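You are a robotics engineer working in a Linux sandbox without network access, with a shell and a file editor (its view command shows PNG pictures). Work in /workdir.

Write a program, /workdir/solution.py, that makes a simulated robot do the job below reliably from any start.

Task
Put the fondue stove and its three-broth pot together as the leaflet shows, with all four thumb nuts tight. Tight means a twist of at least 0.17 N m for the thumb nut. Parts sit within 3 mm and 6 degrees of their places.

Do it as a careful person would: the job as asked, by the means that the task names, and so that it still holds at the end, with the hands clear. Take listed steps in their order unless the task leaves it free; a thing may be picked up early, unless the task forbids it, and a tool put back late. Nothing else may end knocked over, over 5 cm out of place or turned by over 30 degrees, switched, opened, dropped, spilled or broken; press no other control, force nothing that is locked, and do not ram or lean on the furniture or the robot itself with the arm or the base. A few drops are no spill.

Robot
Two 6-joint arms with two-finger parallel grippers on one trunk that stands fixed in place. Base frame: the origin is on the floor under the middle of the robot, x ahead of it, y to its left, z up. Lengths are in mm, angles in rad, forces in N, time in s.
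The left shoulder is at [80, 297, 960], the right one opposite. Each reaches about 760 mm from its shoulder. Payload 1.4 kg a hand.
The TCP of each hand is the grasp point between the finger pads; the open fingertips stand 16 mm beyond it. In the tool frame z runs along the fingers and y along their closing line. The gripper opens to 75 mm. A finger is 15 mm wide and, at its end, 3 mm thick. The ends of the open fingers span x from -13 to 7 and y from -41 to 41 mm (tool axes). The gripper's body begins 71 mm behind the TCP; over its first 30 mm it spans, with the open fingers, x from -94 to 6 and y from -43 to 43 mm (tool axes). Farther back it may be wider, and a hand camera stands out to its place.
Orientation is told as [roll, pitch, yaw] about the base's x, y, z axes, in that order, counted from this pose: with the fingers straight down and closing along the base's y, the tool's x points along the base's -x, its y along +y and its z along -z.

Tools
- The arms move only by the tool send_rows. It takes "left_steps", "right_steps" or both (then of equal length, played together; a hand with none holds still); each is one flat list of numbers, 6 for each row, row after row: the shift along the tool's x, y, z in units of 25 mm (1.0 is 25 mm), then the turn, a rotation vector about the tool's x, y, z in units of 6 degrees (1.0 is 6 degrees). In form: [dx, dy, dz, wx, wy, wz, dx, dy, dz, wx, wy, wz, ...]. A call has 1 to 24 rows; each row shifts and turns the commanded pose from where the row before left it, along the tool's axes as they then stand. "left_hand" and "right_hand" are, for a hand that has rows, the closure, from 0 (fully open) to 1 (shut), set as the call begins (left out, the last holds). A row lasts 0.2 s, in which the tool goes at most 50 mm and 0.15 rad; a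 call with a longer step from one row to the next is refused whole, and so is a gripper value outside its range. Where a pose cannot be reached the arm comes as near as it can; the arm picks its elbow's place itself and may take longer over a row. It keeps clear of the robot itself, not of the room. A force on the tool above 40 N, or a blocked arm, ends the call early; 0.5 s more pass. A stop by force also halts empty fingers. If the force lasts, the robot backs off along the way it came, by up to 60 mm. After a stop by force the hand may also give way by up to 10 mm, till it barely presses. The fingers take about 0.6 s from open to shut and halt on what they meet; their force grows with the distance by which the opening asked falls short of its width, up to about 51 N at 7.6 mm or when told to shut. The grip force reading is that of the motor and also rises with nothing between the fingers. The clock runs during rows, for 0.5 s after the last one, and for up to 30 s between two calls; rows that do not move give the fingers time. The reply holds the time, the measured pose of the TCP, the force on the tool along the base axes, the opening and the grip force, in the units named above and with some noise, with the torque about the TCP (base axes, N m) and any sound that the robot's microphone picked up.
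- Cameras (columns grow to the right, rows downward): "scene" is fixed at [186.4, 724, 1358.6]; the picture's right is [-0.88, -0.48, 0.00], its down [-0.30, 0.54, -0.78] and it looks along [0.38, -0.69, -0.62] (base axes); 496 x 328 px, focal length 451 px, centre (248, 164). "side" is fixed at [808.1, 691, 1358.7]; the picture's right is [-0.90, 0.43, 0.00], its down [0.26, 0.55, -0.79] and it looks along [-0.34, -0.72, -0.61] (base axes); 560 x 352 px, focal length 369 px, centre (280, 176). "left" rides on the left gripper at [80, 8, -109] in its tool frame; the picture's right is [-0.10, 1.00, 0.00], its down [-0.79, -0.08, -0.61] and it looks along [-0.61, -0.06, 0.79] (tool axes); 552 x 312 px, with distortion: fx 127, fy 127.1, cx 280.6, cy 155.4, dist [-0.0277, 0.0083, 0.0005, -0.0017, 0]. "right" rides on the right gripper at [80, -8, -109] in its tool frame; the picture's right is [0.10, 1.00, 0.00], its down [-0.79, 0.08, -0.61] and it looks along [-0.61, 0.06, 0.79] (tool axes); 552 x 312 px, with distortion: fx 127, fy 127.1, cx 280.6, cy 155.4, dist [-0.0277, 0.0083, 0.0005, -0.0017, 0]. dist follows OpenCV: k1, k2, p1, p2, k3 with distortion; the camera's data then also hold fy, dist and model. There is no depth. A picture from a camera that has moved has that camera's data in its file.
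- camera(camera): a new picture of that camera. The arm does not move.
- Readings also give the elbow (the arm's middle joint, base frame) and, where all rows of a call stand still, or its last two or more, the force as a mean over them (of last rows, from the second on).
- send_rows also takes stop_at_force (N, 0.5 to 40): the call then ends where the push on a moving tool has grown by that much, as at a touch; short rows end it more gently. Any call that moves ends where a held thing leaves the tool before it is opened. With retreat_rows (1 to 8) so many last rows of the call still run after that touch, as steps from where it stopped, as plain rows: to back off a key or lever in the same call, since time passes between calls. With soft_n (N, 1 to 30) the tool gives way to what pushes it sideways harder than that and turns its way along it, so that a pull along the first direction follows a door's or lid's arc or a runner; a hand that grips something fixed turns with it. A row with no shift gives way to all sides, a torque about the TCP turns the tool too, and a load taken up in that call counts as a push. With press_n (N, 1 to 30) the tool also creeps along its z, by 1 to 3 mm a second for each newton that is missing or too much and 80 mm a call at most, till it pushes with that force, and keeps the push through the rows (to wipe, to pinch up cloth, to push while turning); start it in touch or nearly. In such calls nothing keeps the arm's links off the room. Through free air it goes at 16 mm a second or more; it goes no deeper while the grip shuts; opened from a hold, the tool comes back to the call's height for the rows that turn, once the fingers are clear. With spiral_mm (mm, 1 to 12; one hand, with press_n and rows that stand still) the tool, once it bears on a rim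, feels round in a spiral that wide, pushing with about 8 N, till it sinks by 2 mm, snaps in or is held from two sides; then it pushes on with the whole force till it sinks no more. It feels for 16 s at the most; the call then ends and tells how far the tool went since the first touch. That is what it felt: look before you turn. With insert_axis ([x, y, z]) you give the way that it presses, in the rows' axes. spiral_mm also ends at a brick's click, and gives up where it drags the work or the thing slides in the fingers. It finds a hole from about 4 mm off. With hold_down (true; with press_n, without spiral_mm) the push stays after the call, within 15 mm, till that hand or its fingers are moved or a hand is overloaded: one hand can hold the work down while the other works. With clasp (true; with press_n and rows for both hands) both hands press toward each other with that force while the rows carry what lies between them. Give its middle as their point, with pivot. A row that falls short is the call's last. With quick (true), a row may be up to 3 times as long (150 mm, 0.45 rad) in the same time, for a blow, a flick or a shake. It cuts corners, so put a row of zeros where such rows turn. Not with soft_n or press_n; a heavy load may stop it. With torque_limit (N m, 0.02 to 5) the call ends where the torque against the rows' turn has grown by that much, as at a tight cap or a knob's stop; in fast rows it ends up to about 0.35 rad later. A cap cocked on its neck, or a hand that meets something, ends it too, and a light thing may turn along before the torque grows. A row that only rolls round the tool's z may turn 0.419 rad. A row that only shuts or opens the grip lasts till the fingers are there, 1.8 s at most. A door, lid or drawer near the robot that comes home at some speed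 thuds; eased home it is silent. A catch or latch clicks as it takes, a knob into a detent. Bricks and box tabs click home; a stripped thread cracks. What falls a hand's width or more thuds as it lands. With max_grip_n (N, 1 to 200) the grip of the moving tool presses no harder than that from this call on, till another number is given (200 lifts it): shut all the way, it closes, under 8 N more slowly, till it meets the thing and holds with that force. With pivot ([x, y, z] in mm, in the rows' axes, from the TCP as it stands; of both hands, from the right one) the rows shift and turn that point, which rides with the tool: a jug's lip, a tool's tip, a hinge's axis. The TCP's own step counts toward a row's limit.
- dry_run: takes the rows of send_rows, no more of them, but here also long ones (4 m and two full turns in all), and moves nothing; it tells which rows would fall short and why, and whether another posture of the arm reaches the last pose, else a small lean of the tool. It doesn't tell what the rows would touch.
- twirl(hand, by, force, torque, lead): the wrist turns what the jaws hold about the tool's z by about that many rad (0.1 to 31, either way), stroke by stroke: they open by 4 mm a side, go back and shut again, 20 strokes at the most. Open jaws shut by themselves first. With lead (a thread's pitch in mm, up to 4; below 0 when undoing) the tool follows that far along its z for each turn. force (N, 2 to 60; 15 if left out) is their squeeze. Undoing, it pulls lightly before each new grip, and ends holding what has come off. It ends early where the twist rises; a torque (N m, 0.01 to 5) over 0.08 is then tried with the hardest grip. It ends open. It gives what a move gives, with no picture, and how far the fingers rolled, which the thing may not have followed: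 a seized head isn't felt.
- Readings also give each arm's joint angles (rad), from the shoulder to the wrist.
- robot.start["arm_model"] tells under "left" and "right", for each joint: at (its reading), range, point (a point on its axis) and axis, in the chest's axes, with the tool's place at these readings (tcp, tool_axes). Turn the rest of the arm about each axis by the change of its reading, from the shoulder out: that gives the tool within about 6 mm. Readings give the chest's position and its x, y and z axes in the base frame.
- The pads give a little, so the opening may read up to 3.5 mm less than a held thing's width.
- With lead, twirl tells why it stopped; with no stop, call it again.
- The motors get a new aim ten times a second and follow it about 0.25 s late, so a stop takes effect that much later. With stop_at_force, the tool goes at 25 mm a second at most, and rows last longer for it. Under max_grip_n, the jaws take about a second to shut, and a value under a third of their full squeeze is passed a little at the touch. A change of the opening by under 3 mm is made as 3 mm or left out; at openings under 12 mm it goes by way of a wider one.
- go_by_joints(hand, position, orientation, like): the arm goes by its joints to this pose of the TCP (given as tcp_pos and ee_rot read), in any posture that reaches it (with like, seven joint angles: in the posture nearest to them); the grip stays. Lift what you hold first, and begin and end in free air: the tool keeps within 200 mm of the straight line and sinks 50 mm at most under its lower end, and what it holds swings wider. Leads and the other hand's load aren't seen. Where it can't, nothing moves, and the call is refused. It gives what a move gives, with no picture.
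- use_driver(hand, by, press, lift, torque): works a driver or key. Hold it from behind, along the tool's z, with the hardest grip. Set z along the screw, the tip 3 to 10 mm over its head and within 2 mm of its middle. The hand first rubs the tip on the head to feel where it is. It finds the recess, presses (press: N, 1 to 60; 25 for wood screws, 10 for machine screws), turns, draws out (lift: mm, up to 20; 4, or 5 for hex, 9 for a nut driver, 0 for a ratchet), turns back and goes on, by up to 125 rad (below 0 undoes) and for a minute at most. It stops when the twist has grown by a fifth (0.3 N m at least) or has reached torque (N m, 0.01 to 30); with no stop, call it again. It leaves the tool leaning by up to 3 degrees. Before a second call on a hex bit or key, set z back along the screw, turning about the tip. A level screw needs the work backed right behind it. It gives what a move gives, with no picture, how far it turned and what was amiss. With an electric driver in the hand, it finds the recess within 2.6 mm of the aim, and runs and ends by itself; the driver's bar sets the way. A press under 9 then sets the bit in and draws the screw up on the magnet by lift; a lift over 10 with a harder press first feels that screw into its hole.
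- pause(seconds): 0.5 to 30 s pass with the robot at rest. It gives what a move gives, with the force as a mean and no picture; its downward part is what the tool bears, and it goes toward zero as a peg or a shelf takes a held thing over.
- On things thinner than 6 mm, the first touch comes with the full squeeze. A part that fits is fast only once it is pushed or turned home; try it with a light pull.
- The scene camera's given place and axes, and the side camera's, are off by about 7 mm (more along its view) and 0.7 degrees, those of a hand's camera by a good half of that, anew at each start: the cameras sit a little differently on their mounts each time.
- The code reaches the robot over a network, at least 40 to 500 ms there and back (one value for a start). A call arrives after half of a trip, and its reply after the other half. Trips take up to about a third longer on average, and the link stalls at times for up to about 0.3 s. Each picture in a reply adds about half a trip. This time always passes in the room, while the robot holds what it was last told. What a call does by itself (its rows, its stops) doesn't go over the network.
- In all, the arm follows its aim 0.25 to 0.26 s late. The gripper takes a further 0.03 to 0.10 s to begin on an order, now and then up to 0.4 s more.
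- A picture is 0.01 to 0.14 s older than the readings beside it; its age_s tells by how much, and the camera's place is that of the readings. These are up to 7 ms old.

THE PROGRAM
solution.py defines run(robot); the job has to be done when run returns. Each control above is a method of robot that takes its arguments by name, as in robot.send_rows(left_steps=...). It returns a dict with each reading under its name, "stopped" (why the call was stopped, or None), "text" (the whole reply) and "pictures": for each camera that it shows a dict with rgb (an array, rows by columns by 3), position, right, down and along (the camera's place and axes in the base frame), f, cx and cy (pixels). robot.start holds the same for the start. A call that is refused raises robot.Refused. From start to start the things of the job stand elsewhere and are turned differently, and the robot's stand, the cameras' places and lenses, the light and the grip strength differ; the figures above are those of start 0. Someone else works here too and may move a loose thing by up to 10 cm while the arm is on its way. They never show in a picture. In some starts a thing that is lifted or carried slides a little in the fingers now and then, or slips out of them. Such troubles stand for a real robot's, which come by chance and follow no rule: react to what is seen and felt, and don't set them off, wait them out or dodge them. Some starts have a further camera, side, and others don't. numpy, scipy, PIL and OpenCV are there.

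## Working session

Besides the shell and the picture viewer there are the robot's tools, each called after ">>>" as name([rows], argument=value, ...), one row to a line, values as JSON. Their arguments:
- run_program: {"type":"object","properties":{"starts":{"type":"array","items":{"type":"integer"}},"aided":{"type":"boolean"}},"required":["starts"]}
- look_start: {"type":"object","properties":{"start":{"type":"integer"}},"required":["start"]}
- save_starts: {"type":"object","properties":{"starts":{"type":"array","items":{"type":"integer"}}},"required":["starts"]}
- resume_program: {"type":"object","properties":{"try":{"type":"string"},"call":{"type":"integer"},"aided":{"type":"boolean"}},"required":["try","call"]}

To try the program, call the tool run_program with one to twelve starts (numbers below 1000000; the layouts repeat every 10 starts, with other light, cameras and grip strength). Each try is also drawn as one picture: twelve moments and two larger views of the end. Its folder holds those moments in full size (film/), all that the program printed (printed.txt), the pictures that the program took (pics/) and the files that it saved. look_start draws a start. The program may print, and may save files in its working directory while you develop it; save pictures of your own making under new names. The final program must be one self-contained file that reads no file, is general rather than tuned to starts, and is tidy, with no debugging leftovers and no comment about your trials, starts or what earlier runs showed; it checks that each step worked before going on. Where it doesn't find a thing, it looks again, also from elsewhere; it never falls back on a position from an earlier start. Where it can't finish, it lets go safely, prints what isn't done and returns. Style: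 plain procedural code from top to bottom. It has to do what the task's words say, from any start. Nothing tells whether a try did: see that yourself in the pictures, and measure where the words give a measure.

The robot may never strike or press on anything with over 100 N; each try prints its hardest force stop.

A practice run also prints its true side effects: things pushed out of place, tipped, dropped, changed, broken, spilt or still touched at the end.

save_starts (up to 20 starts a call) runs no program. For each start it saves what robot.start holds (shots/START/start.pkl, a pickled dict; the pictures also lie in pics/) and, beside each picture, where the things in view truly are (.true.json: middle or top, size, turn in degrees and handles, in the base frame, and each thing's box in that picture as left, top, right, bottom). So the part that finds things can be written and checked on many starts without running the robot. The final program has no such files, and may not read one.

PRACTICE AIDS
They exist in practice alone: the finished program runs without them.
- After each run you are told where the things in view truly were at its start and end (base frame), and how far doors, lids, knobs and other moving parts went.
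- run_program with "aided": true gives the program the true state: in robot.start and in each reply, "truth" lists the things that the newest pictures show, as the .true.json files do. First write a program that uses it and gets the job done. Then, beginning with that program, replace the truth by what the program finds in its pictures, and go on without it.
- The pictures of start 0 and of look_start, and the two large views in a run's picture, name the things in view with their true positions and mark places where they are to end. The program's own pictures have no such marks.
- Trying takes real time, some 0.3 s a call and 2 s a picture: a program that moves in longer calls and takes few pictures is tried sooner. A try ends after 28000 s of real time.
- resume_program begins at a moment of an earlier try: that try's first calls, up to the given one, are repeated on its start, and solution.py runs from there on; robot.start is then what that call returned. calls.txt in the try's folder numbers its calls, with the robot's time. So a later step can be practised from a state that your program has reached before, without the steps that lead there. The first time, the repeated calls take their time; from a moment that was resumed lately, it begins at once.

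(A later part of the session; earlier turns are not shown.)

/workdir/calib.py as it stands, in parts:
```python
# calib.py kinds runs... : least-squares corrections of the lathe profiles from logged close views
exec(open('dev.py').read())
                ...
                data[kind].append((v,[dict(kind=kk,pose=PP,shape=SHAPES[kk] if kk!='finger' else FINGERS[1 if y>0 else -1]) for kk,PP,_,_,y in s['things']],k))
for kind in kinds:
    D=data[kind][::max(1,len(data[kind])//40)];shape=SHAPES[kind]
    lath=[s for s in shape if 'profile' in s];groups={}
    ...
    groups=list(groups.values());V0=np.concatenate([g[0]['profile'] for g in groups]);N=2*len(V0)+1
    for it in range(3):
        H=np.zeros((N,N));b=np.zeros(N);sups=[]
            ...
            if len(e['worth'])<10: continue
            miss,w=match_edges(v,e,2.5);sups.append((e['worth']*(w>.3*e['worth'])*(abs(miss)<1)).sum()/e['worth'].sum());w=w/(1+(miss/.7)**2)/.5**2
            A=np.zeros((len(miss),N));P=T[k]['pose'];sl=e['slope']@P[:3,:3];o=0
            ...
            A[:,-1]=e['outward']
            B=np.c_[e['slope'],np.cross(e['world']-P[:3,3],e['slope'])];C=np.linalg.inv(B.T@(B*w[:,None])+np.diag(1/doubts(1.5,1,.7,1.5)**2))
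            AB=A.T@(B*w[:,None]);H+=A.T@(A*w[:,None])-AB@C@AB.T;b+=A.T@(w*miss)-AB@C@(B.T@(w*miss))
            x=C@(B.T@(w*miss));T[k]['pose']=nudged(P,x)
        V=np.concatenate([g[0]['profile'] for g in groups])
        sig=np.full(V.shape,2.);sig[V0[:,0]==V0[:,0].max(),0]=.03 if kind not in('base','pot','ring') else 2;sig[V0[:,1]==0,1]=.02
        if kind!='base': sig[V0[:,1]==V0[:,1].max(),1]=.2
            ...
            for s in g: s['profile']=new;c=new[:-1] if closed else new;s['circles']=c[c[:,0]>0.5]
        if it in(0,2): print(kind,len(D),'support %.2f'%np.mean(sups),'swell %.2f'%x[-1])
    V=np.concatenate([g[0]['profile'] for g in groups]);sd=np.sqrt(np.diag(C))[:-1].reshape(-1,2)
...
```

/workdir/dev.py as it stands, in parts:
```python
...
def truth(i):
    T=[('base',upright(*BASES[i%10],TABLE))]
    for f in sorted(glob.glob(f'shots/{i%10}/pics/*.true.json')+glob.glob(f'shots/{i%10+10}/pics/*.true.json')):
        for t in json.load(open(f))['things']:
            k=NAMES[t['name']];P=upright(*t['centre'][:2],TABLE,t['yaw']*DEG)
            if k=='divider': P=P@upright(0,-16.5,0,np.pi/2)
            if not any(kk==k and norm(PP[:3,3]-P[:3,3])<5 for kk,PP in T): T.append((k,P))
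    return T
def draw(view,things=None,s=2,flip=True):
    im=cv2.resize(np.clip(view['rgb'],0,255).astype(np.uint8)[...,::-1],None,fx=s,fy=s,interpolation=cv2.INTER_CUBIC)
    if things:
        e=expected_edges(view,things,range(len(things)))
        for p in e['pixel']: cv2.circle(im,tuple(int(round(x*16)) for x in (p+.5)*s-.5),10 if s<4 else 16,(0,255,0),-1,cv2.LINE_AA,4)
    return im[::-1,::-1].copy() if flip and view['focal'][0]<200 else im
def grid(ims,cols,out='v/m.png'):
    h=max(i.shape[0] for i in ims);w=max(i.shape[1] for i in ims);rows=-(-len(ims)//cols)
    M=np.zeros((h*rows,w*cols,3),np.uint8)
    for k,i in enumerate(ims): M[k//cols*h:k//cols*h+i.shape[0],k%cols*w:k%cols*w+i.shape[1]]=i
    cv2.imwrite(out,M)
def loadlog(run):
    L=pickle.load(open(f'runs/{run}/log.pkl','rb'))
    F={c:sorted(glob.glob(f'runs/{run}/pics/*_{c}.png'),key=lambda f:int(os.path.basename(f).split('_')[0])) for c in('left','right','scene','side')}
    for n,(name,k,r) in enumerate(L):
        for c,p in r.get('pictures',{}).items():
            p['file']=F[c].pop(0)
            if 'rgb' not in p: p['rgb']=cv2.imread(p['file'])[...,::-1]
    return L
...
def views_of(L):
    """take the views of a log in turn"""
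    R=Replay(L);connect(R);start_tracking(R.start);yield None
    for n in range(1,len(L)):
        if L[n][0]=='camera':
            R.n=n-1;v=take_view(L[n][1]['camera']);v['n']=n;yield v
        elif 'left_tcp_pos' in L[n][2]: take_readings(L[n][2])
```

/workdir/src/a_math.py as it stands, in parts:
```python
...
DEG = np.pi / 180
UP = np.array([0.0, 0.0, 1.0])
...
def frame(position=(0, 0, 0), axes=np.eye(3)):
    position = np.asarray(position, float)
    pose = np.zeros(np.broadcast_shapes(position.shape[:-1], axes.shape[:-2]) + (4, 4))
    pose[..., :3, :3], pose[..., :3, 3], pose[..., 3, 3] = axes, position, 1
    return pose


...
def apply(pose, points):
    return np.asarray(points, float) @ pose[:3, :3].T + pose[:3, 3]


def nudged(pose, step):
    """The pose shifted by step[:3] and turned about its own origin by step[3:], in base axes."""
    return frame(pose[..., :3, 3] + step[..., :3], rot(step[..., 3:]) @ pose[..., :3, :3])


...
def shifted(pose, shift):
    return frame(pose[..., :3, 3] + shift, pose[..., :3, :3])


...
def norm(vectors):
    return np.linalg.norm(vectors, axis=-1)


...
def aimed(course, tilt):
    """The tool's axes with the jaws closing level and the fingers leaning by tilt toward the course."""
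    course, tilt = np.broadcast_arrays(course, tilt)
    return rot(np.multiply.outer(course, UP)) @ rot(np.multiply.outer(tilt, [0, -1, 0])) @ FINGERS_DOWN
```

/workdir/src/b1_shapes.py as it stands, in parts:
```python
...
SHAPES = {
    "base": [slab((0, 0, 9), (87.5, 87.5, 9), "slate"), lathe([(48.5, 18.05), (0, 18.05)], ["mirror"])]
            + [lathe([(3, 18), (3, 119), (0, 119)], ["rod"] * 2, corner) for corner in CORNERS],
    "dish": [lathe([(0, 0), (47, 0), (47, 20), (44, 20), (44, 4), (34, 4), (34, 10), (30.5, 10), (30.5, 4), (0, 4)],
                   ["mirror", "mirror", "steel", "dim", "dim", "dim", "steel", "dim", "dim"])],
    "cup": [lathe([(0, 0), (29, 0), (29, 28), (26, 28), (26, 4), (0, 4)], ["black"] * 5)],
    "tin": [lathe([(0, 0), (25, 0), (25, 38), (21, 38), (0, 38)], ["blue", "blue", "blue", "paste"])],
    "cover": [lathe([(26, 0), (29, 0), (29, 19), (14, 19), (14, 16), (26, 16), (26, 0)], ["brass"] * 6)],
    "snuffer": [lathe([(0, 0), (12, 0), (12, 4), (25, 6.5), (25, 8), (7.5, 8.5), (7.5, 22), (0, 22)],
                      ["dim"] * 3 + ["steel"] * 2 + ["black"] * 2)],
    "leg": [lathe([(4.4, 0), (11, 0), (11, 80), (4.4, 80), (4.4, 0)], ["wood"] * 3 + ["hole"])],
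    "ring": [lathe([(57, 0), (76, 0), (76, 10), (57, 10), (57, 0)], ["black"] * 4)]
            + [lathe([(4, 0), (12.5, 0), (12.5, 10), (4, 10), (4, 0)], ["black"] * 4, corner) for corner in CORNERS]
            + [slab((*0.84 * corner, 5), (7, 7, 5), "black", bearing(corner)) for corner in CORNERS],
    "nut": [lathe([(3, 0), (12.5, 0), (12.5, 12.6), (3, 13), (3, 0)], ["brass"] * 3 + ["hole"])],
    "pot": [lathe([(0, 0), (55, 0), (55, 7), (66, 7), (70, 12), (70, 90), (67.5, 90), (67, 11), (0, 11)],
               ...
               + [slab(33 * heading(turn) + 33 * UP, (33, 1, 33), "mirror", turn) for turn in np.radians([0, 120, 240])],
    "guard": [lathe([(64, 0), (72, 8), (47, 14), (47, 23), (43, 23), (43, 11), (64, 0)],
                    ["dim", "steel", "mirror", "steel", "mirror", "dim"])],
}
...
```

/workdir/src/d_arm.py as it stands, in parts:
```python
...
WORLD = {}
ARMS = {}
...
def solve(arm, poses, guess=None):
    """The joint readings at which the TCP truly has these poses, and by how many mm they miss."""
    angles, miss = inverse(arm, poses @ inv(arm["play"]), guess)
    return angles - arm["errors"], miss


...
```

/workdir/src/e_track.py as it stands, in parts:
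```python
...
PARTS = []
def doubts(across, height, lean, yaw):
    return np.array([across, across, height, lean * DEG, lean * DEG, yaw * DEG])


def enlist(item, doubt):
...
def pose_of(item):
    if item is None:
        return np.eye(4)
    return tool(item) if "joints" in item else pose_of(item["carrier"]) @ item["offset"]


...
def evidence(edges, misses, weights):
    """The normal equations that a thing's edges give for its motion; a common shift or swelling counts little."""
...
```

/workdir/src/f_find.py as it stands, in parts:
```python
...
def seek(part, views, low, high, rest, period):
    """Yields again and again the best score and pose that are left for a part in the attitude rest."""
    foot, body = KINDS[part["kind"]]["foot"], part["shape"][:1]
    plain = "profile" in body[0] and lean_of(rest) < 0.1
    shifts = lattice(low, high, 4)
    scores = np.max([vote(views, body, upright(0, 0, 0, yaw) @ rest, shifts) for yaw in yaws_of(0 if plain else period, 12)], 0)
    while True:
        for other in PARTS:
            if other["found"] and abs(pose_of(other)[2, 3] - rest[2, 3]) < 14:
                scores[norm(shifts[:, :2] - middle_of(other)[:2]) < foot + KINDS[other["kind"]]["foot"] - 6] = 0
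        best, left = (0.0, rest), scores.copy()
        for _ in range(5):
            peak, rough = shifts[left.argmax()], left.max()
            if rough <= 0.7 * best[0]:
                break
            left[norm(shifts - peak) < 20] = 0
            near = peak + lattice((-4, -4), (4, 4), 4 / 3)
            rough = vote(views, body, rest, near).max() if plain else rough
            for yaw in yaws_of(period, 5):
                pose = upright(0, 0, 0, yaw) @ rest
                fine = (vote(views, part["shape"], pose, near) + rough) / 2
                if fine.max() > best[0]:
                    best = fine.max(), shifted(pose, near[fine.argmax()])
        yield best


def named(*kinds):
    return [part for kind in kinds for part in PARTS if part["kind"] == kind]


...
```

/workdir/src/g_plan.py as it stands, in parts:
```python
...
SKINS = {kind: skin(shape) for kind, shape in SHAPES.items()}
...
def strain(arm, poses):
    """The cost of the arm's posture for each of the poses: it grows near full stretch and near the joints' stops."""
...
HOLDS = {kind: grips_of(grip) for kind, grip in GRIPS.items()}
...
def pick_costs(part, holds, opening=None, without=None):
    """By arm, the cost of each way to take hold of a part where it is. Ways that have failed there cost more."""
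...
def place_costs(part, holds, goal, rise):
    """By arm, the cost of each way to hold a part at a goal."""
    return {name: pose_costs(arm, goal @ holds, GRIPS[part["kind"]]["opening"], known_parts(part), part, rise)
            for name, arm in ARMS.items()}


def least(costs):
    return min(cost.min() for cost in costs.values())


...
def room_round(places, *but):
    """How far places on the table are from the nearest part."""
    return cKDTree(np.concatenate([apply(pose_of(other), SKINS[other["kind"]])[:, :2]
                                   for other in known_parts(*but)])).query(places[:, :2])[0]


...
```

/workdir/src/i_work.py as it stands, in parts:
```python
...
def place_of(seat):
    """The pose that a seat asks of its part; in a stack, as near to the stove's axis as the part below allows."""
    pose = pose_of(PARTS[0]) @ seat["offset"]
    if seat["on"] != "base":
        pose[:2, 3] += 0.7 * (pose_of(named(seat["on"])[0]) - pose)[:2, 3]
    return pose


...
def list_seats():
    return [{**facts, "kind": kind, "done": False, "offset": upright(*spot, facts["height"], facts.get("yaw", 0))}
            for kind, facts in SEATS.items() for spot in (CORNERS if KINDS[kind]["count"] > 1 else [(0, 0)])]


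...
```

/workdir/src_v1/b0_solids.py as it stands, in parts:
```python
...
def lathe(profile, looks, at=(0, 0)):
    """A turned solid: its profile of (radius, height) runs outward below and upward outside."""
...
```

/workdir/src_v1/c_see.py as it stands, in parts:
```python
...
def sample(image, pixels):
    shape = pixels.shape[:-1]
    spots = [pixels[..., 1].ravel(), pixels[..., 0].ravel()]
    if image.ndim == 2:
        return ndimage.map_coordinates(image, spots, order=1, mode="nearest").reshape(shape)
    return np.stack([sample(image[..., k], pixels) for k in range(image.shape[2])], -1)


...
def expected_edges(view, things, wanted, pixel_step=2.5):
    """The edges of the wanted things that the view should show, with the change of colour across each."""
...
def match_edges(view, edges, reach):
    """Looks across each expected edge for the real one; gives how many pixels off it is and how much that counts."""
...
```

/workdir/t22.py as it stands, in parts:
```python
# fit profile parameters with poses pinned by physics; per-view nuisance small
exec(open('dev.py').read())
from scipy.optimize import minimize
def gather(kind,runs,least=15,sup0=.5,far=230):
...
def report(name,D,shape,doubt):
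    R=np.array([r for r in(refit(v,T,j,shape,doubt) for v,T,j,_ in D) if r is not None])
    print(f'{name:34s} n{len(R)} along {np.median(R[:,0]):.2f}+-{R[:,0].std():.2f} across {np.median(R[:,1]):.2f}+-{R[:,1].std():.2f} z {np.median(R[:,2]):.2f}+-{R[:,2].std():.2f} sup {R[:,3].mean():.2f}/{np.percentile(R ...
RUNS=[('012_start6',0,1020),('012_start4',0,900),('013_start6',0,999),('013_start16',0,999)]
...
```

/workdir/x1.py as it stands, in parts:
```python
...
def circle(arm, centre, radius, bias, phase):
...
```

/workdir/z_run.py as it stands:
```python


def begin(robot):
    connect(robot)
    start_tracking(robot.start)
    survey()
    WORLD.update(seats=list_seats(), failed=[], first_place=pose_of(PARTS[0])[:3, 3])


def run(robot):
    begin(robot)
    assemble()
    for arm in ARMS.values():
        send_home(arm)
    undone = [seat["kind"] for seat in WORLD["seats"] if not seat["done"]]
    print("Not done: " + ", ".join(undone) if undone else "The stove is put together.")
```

```bash
cd /workdir; export OMP_NUM_THREADS=1; python - <<'E'
s=open('src/b1_shapes.py').read()
s=s.replace('''"leg": [lathe([(4.4, 0), (11, 0), (11, 80), (4.4, 80), (4.4, 0)], ["wood"] * 3 + ["hole"])],''','''"leg": [lathe([(4.4, 0), (10.3, 0), (10.8, 0.5), (10.8, 79.5), (10.3, 80), (4.4, 80), (4.4, 0)], ["wood"] * 5 + ["hole"])],''')
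s=s.replace('''"nut": [lathe([(3, 0), (12.5, 0), (12.5, 12.6), (3, 13), (3, 0)], ["brass"] * 3 + ["hole"])],''','''"nut": [lathe([(3, 0), (11.3, 0), (12.5, 1.2), (12.5, 11.8), (11.3, 13), (3, 13), (3, 0)], ["brass"] * 5 + ["hole"])],''')
s=s.replace('''[(64, 0), (72, 8), (47, 14), (47, 23), (43, 23), (43, 11), (64, 0)],
                    ["dim", "steel", "mirror", "steel", "mirror", "dim"])],''','''[(63, 0), (66, 0), (66, 7), (72, 7.5), (47, 13), (47, 23), (43.5, 23), (43.5, 7), (63, 7), (63, 0)],
                    ["rod", "rod", "rod", "mirror", "mirror", "mirror", "mirror", "rod", "rod"])],''')
open('src/b1_shapes.py','w').write(s)
s=open('calib.py').read()
a=s.index("exec(open");b=s.index("for kind in kinds:\n    D=")
s=s[:a]+'''exec(open('t22.py').read().split("if __name__")[0])
kinds=sys.argv[1].split(',');data={k:[d[:3] for d in gather(k,RUNS,25,.0 if k=='guard' else .45)] for k in kinds}
'''+s[b:]
s=s.replace("np.diag(1/doubts(1.5,1,.7,1.5)**2))","np.diag(1/doubts(3,.25,.2,1.5)**2))").replace("match_edges(v,e,2.5)","match_edges(v,e,4 if it<2 else 2.5)").replace("range(3):","range(5):").replace("it in(0,2)","it in(0,4)")
s=s.replace("x=C@(B.T@(w*miss));T[k]['pose']=nudged(P,x)","x=C@(B.T@(w*miss));T[k]['pose']=nudged(P,x*[1,1,0,0,0,1])").replace("if kind not in('base','pot','ring') else 2","if kind not in('base','ring') else 2").replace("data[kind][::max(1,len(data[kind])//40)]","data[kind][::max(1,len(data[kind])//30)]")
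open('calib.py','w').write(s)
E
(python calib.py ring,dish,cup,tin > /tmp/a.txt 2>&1 &); python calib.py guard,snuffer,pot,cover; sleep 15; cat /tmp/a.txt
```

```text
guard 41 support 0.36 swell 0.03
guard 41 support 0.64 swell 0.04
   (63,0)->(64.3?,0.0) (66,0)->(65.2,0.0) (66,7)->(66.0?,7.0?) (72,7.5)->(72.0,9.9) (47,13)->(46.8?,13.0?) (47,23)->(47.4,23.0) (43.5,23)->(44.0,23.1) (43.5,7)->(42.8,7.8) (63,7)->(63.0?,7.0?) (63,0)->(64.3?,0.0)
snuffer 36 support 0.75 swell -0.13
snuffer 36 support 0.82 swell -0.09
   (12,0)->(12.0?,0.0) (12,4)->(12.0?,4.0?) (25,6.5)->(25.0,7.7) (25,8)->(25.0,8.4) (7.5,8.5)->(7.8,8.7) (7.5,22)->(7.9,21.9)
pot 16 support 0.65 swell -0.11
pot 16 support 0.62 swell -0.08
   (55,0)->(55.0?,0.0) (55,7)->(55.0?,7.0?) (66,7)->(66.0?,7.0?) (70,12)->(70.0,11.2) (70,90)->(70.0,89.9) (67.5,90)->(67.8,89.9) (67,11)->(67.0?,11.0?)
cover 30 support 0.85 swell -0.25
cover 30 support 0.90 swell -0.27
   (26,0)->(27.2,0.0) (29,0)->(29.0,-0.0) (29,19)->(29.0,19.1) (14,19)->(13.2,19.0) (14,16)->(13.0,16.1?) (26,16)->(26.0?,16.0?) (26,0)->(27.2?,0.0)
ring 43 support 0.77 swell -0.26
ring 43 support 0.81 swell -0.31
   (57,0)->(57.1,0.0) (76,0)->(76.2,0.0) (76,10)->(76.7,9.9) (57,10)->(56.5,9.8) (57,0)->(57.1?,0.0) (4,0)->(4.0,0.0) (12.5,0)->(12.8,0.0) (12.5,10)->(12.7,10.0) (4,10)->(3.5,10.0) (4,0)->(4.0?,0.0)
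dish 31 support 0.75 swell 0.14
dish 31 support 0.84 swell 0.17
   (47,0)->(47.0,-0.0) (47,20)->(47.0,20.1) (44,20)->(43.9,20.2) (44,4)->(44.0?,4.0?) (34,4)->(32.3?,4.0?) (34,10)->(33.7,10.6) (30.5,10)->(31.1,9.1) (30.5,4)->(30.5?,4.0?)
cup 40 support 0.83 swell -0.03
cup 40 support 0.84 swell -0.05
   (29,0)->(29.0,0.0) (29,28)->(29.0,27.7) (26,28)->(25.6,28.0) (26,4)->(26.0?,4.0?)
tin 46 support 0.71 swell -0.18
tin 46 support 0.87 swell -0.13
   (25,0)->(25.0,0.0) (25,38)->(25.0,36.9) (21,38)->(21.3,38.0)
```

```bash
cd /workdir; export OMP_NUM_THREADS=1; python - <<'E'
s=open('src/b1_shapes.py').read()
s=s.replace('''[(63, 0), (66, 0), (66, 7), (72, 7.5), (47, 13), (47, 23), (43.5, 23), (43.5, 7), (63, 7), (63, 0)],
                    ["rod", "rod", "rod", "mirror", "mirror", "mirror", "mirror", "rod", "rod"])],''','''[(63, 0), (66, 0), (66, 7.5), (72, 9), (47, 13), (47, 23), (43.5, 23), (43.5, 7.5), (63, 7.5), (63, 0)],
                    ["rod"] * 3 + ["mirror"] * 4 + ["rod"] * 2)],''')
s=s.replace("(25, 6.5), (25, 8), (7.5, 8.5), (7.5, 22)","(25, 7), (25, 8.4), (7.8, 8.7), (7.8, 22)")
s=s.replace("(14, 19), (14, 16)","(13.3, 19), (13.3, 16)").replace("(25, 38), (21, 38)","(25, 37), (21.3, 38)")
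s=s.replace("[(57, 0), (76, 0), (76, 10), (57, 10), (57, 0)]","[(57, 0), (76.3, 0), (76.3, 10), (57, 10), (57, 0)]")
s=s.replace("(34, 10), (30.5, 10), (30.5, 4)","(34, 10.5), (30.7, 10), (30.7, 4)")
open('src/b1_shapes.py','w').write(s)
E
cat > t23.py <<'E'
exec(open('t22.py').read().split("if __name__")[0])
D=gather('guard',RUNS,60,0);ims=[];print(len(D))
for v,T,j,_ in D[::max(1,len(D)//8)][:8]:
    for reach in(7,6,5,4,3,2):
        e=expected_edges(v,T,[j]);miss,w=match_edges(v,e,reach);sup=(e['worth']*(w>.3*e['worth'])*(abs(miss)<1)).sum()/e['worth'].sum();w=w/(1+(miss/(.25*reach))**2)/.64
        e['world']=e['world']-T[j]['pose'][:3,3];H,g=evidence(e,miss,w);T[j]['pose']=nudged(T[j]['pose'],np.linalg.solve(H+np.diag(1/doubts(5,.3,.1,1)**2),g))
    im=draw(v,None,3,False);e=expected_edges(v,T,[j]);miss,w=match_edges(v,e,2)
    for p,ok in zip(e['pixel'],(w>.3*e['worth'])*(abs(miss)<1)): cv2.circle(im,tuple(int(round(x*16)) for x in (p+.5)*3-.5),14,(0,255,0) if ok else (0,0,255),-1,cv2.LINE_AA,4)
    c=(e['pixel'].mean(0)*3).astype(int);im=np.pad(im,((300,300),(300,300),(0,0)))[c[1]+130:c[1]+470,c[0]+110:c[0]+490][::-1,::-1].copy();cv2.putText(im,f'{sup:.2f}',(3,14),0,.5,(0,255,255));ims.append(im)
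grid(ims,4)
E
python t23.py
```

```text
36
```

View /workdir/v/m.png

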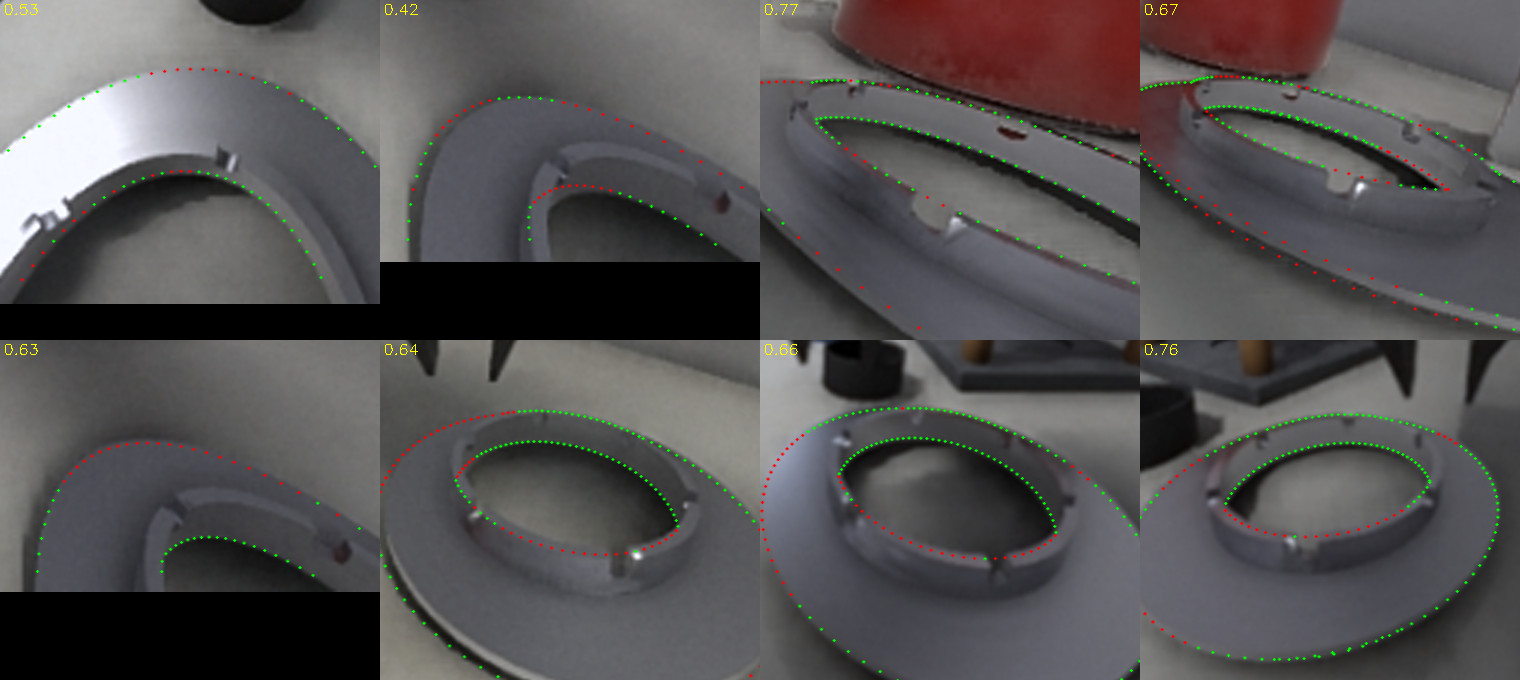

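```bash
cd /workdir; export OMP_NUM_THREADS=1
cat > t24.py <<'E'
exec(open('t22.py').read().split("if __name__")[0])
Ds={k:gather(k,RUNS,15,0.05) for k in ('nut','snuffer','guard','pot','dish','leg')}
for k in Ds: Ds[k]=[d for d in Ds[k] if k not in('nut','leg') or d[3]];Ds[k]=Ds[k][::max(1,len(Ds[k])//25)]
for f in (0,.4,.6):
    def edge_strength(view, edges, pixels, step=0.75):
        normals = edges["normal"][:, None]
        low, high = sample(view["tones"], pixels - step * normals), sample(view["tones"], pixels + step * normals)
        change = (high - low) / (25 + (high[..., :1] + low[..., :1]).mean(1, keepdims=True) / 2)
        signed = np.sum(change * edges["change"][:, None], -1)
        return np.where(edges["vague"][:, None], 0.7 * norm(change), np.maximum(signed,f*norm(change)))
    for k,D in Ds.items(): report(f'{f} {k}',D,SHAPES[k],doubts(4,2 if k=='nut' else .5,.3,1),(5,4,3,2,2))
E
python t24.py > /tmp/a.txt 2>&1 &
cat > t25.py <<'E'
exec(open('t13.py').read().split("for i in map")[0])
def setup(i):
    L=loadlog(f'007_start1{i}');g=views_of(L);next(g)
    for k,P in truth(i): PARTS.append(enlist(dict(kind=k,shape=SHAPES[k],carrier=None,offset=P,found=True,seat=None),np.zeros(6)))
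    pts=np.concatenate([apply(pose_of(p),SKINS[p['kind']]) for p in PARTS]);WORLD.update(patch=(pts.min(0),pts.max(0)),hull=ConvexHull(pts[:,:2]).equations)
    WORLD.update(seats=list_seats(), failed=[], first_place=pose_of(PARTS[0])[:3, 3])
if __name__=='__main__':
  for i in range(10):
    setup(i);d=named('dish')[0];arm=ARMS['left'];P=pose_of(d)@HOLDS['dish'];pc=pick_costs(d,HOLDS['dish']);pl=place_costs(d,HOLDS['dish'],place_of(WORLD['seats'][0]),24)
    print(i,pose_of(d)[:2,3],'r %.0f'%norm(pose_of(d)[:2,3]-arm['points'][0,:2]),'strain %.1f %.1f'%(strain(arm,P).min(),strain(arm,shifted(P,45*UP)).min()),'pick %.1f'%least(pc),'place',[round(c.min(),1) for c in pl.values()],'near',sorted((round(room_round(pose_of(d)[None,:3,3],*[q for q in PARTS if q is not p])[0]-47),p['kind']) for p in PARTS if p is not d)[:3])
  for tilt in (45,50,55,60,65):
    r=np.arange(640,740,2.);P=frame(np.c_[60+r,300+0*r,0*r+760],aimed(0*r,tilt*DEG));print(tilt,r[np.isfinite(strain(arm,P))].max(initial=0),r[solve(arm,P)[1]<.3].max(initial=0))
E
python t25.py; wait; cat /tmp/a.txt
```

```text
0 [661. 322.] r 601 strain 0.0 0.0 pick 2.1 place [np.float64(1.7), np.float64(1.8)] near [(51, 'ring'), (136, 'leg'), (183, 'leg')]
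1 [706. 379.] r 651 strain 0.0 0.0 pick 2.5 place [np.float64(1.9), np.float64(1.8)] near [(48, 'ring'), (80, 'nut'), (137, 'snuffer')]
2 [714. 367.] r 657 strain 0.0 0.0 pick 2.9 place [np.float64(2.2), np.float64(2.2)] near [(43, 'ring'), (75, 'leg'), (127, 'leg')]
3 [734. 280.] r 674 strain 0.0 0.0 pick 4.0 place [np.float64(inf), np.float64(1.9)] near [(48, 'ring'), (55, 'leg'), (124, 'leg')]
4 [709. 278.] r 649 strain 0.0 0.0 pick 2.3 place [np.float64(2.6), np.float64(1.7)] near [(47, 'ring'), (134, 'snuffer'), (151, 'nut')]
5 [635. 243.] r 578 strain 0.0 0.0 pick 2.4 place [np.float64(3.5), np.float64(1.7)] near [(34, 'leg'), (67, 'leg'), (76, 'ring')]
6 [577. 315.] r 517 strain 0.0 0.0 pick 1.9 place [np.float64(1.7), np.float64(1.6)] near [(48, 'ring'), (79, 'cover'), (114, 'leg')]
7 [742. 328.] r 682 strain 0.0 0.0 pick 3.4 place [np.float64(2.0), np.float64(1.7)] near [(67, 'ring'), (90, 'nut'), (136, 'leg')]
8 [786. 295.] r 726 strain 0.2 0.2 pick inf place [np.float64(2.0), np.float64(1.7)] near [(34, 'ring'), (64, 'leg'), (121, 'nut')]
9 [515. 261.] r 457 strain 0.0 0.0 pick 1.9 place [np.float64(1.7), np.float64(1.6)] near [(36, 'ring'), (83, 'leg'), (110, 'leg')]
45 672.0 674.0
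50 688.0 692.0
55 704.0 706.0
60 716.0 720.0
65 728.0 732.0
Traceback (most recent call last):
  File "/workdir/t24.py", line 11, in <module>
    for k,D in Ds.items(): report(f'{f} {k}',D,SHAPES[k],doubts(4,2 if k=='nut' else .5,.3,1),(5,4,3,2,2))
                           ~~~~~~^^^^^^^^^^^^^^^^^^^^^^^^^^^^^^^^^^^^^^^^^^^^^^^^^^^^^^^^^^^^^^^^^^^^^^^^^
TypeError: report() takes 4 positional arguments but 5 were given
```

```bash
cd /workdir; ls; wc -l src/*.py z_run.py devlog.py; cat mk.sh
```

```text
calib.py
dev.py
dev_shapes0.py
devba.py
devlog.py
e1.py
e2.py
e3.py
e4.py
e5.py
e6.py
exp_lib.py
kin.py
leaf.py
mk.sh
mont.py
nt.sh
pics
runs
shots
show.py
solution.py
src
src_v1
start0
t1.py
t10.py
t11.py
t12.py
t13.py
t14.py
t15.py
t16.py
t17.py
t18.py
t19.py
t2.py
t20.py
t21.py
t22.py
t23.py
t24.py
t25.py
t3.py
t4.py
t5.py
t6.py
t7.py
t8.py
t9.py
txt.py
up.py
v
x1.py
z_run.py
  109 src/a_math.py
   43 src/b0_solids.py
   41 src/b1_shapes.py
   51 src/b2_kinds.py
  206 src/c_see.py
  194 src/d_arm.py
  203 src/e_track.py
  134 src/f_find.py
  260 src/g_plan.py
  107 src/h_survey.py
  405 src/i_work.py
   16 z_run.py
   45 devlog.py
 1814 total
# mk.sh [run file] [state file to resume from]
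cd /workdir; cat src/*.py ${1:-z_run.py} devlog.py > solution.py
if [ -n "$2" ]; then python - "$2" <<'PY'
import sys,base64,zlib,re
f=sys.argv[1];s=open('solution.py').read()
open('solution.py','w').write(s.replace('#STATE',"_BASE = %s; _STATE = %r"%(re.search(r'state_(\d+)',f)[1],base64.b64encode(zlib.compress(open(f,'rb').read())).decode())))
PY
fi
python -m pyflakes solution.py 2>/dev/null | grep -v redefinition | head; python -c "import solution"
```

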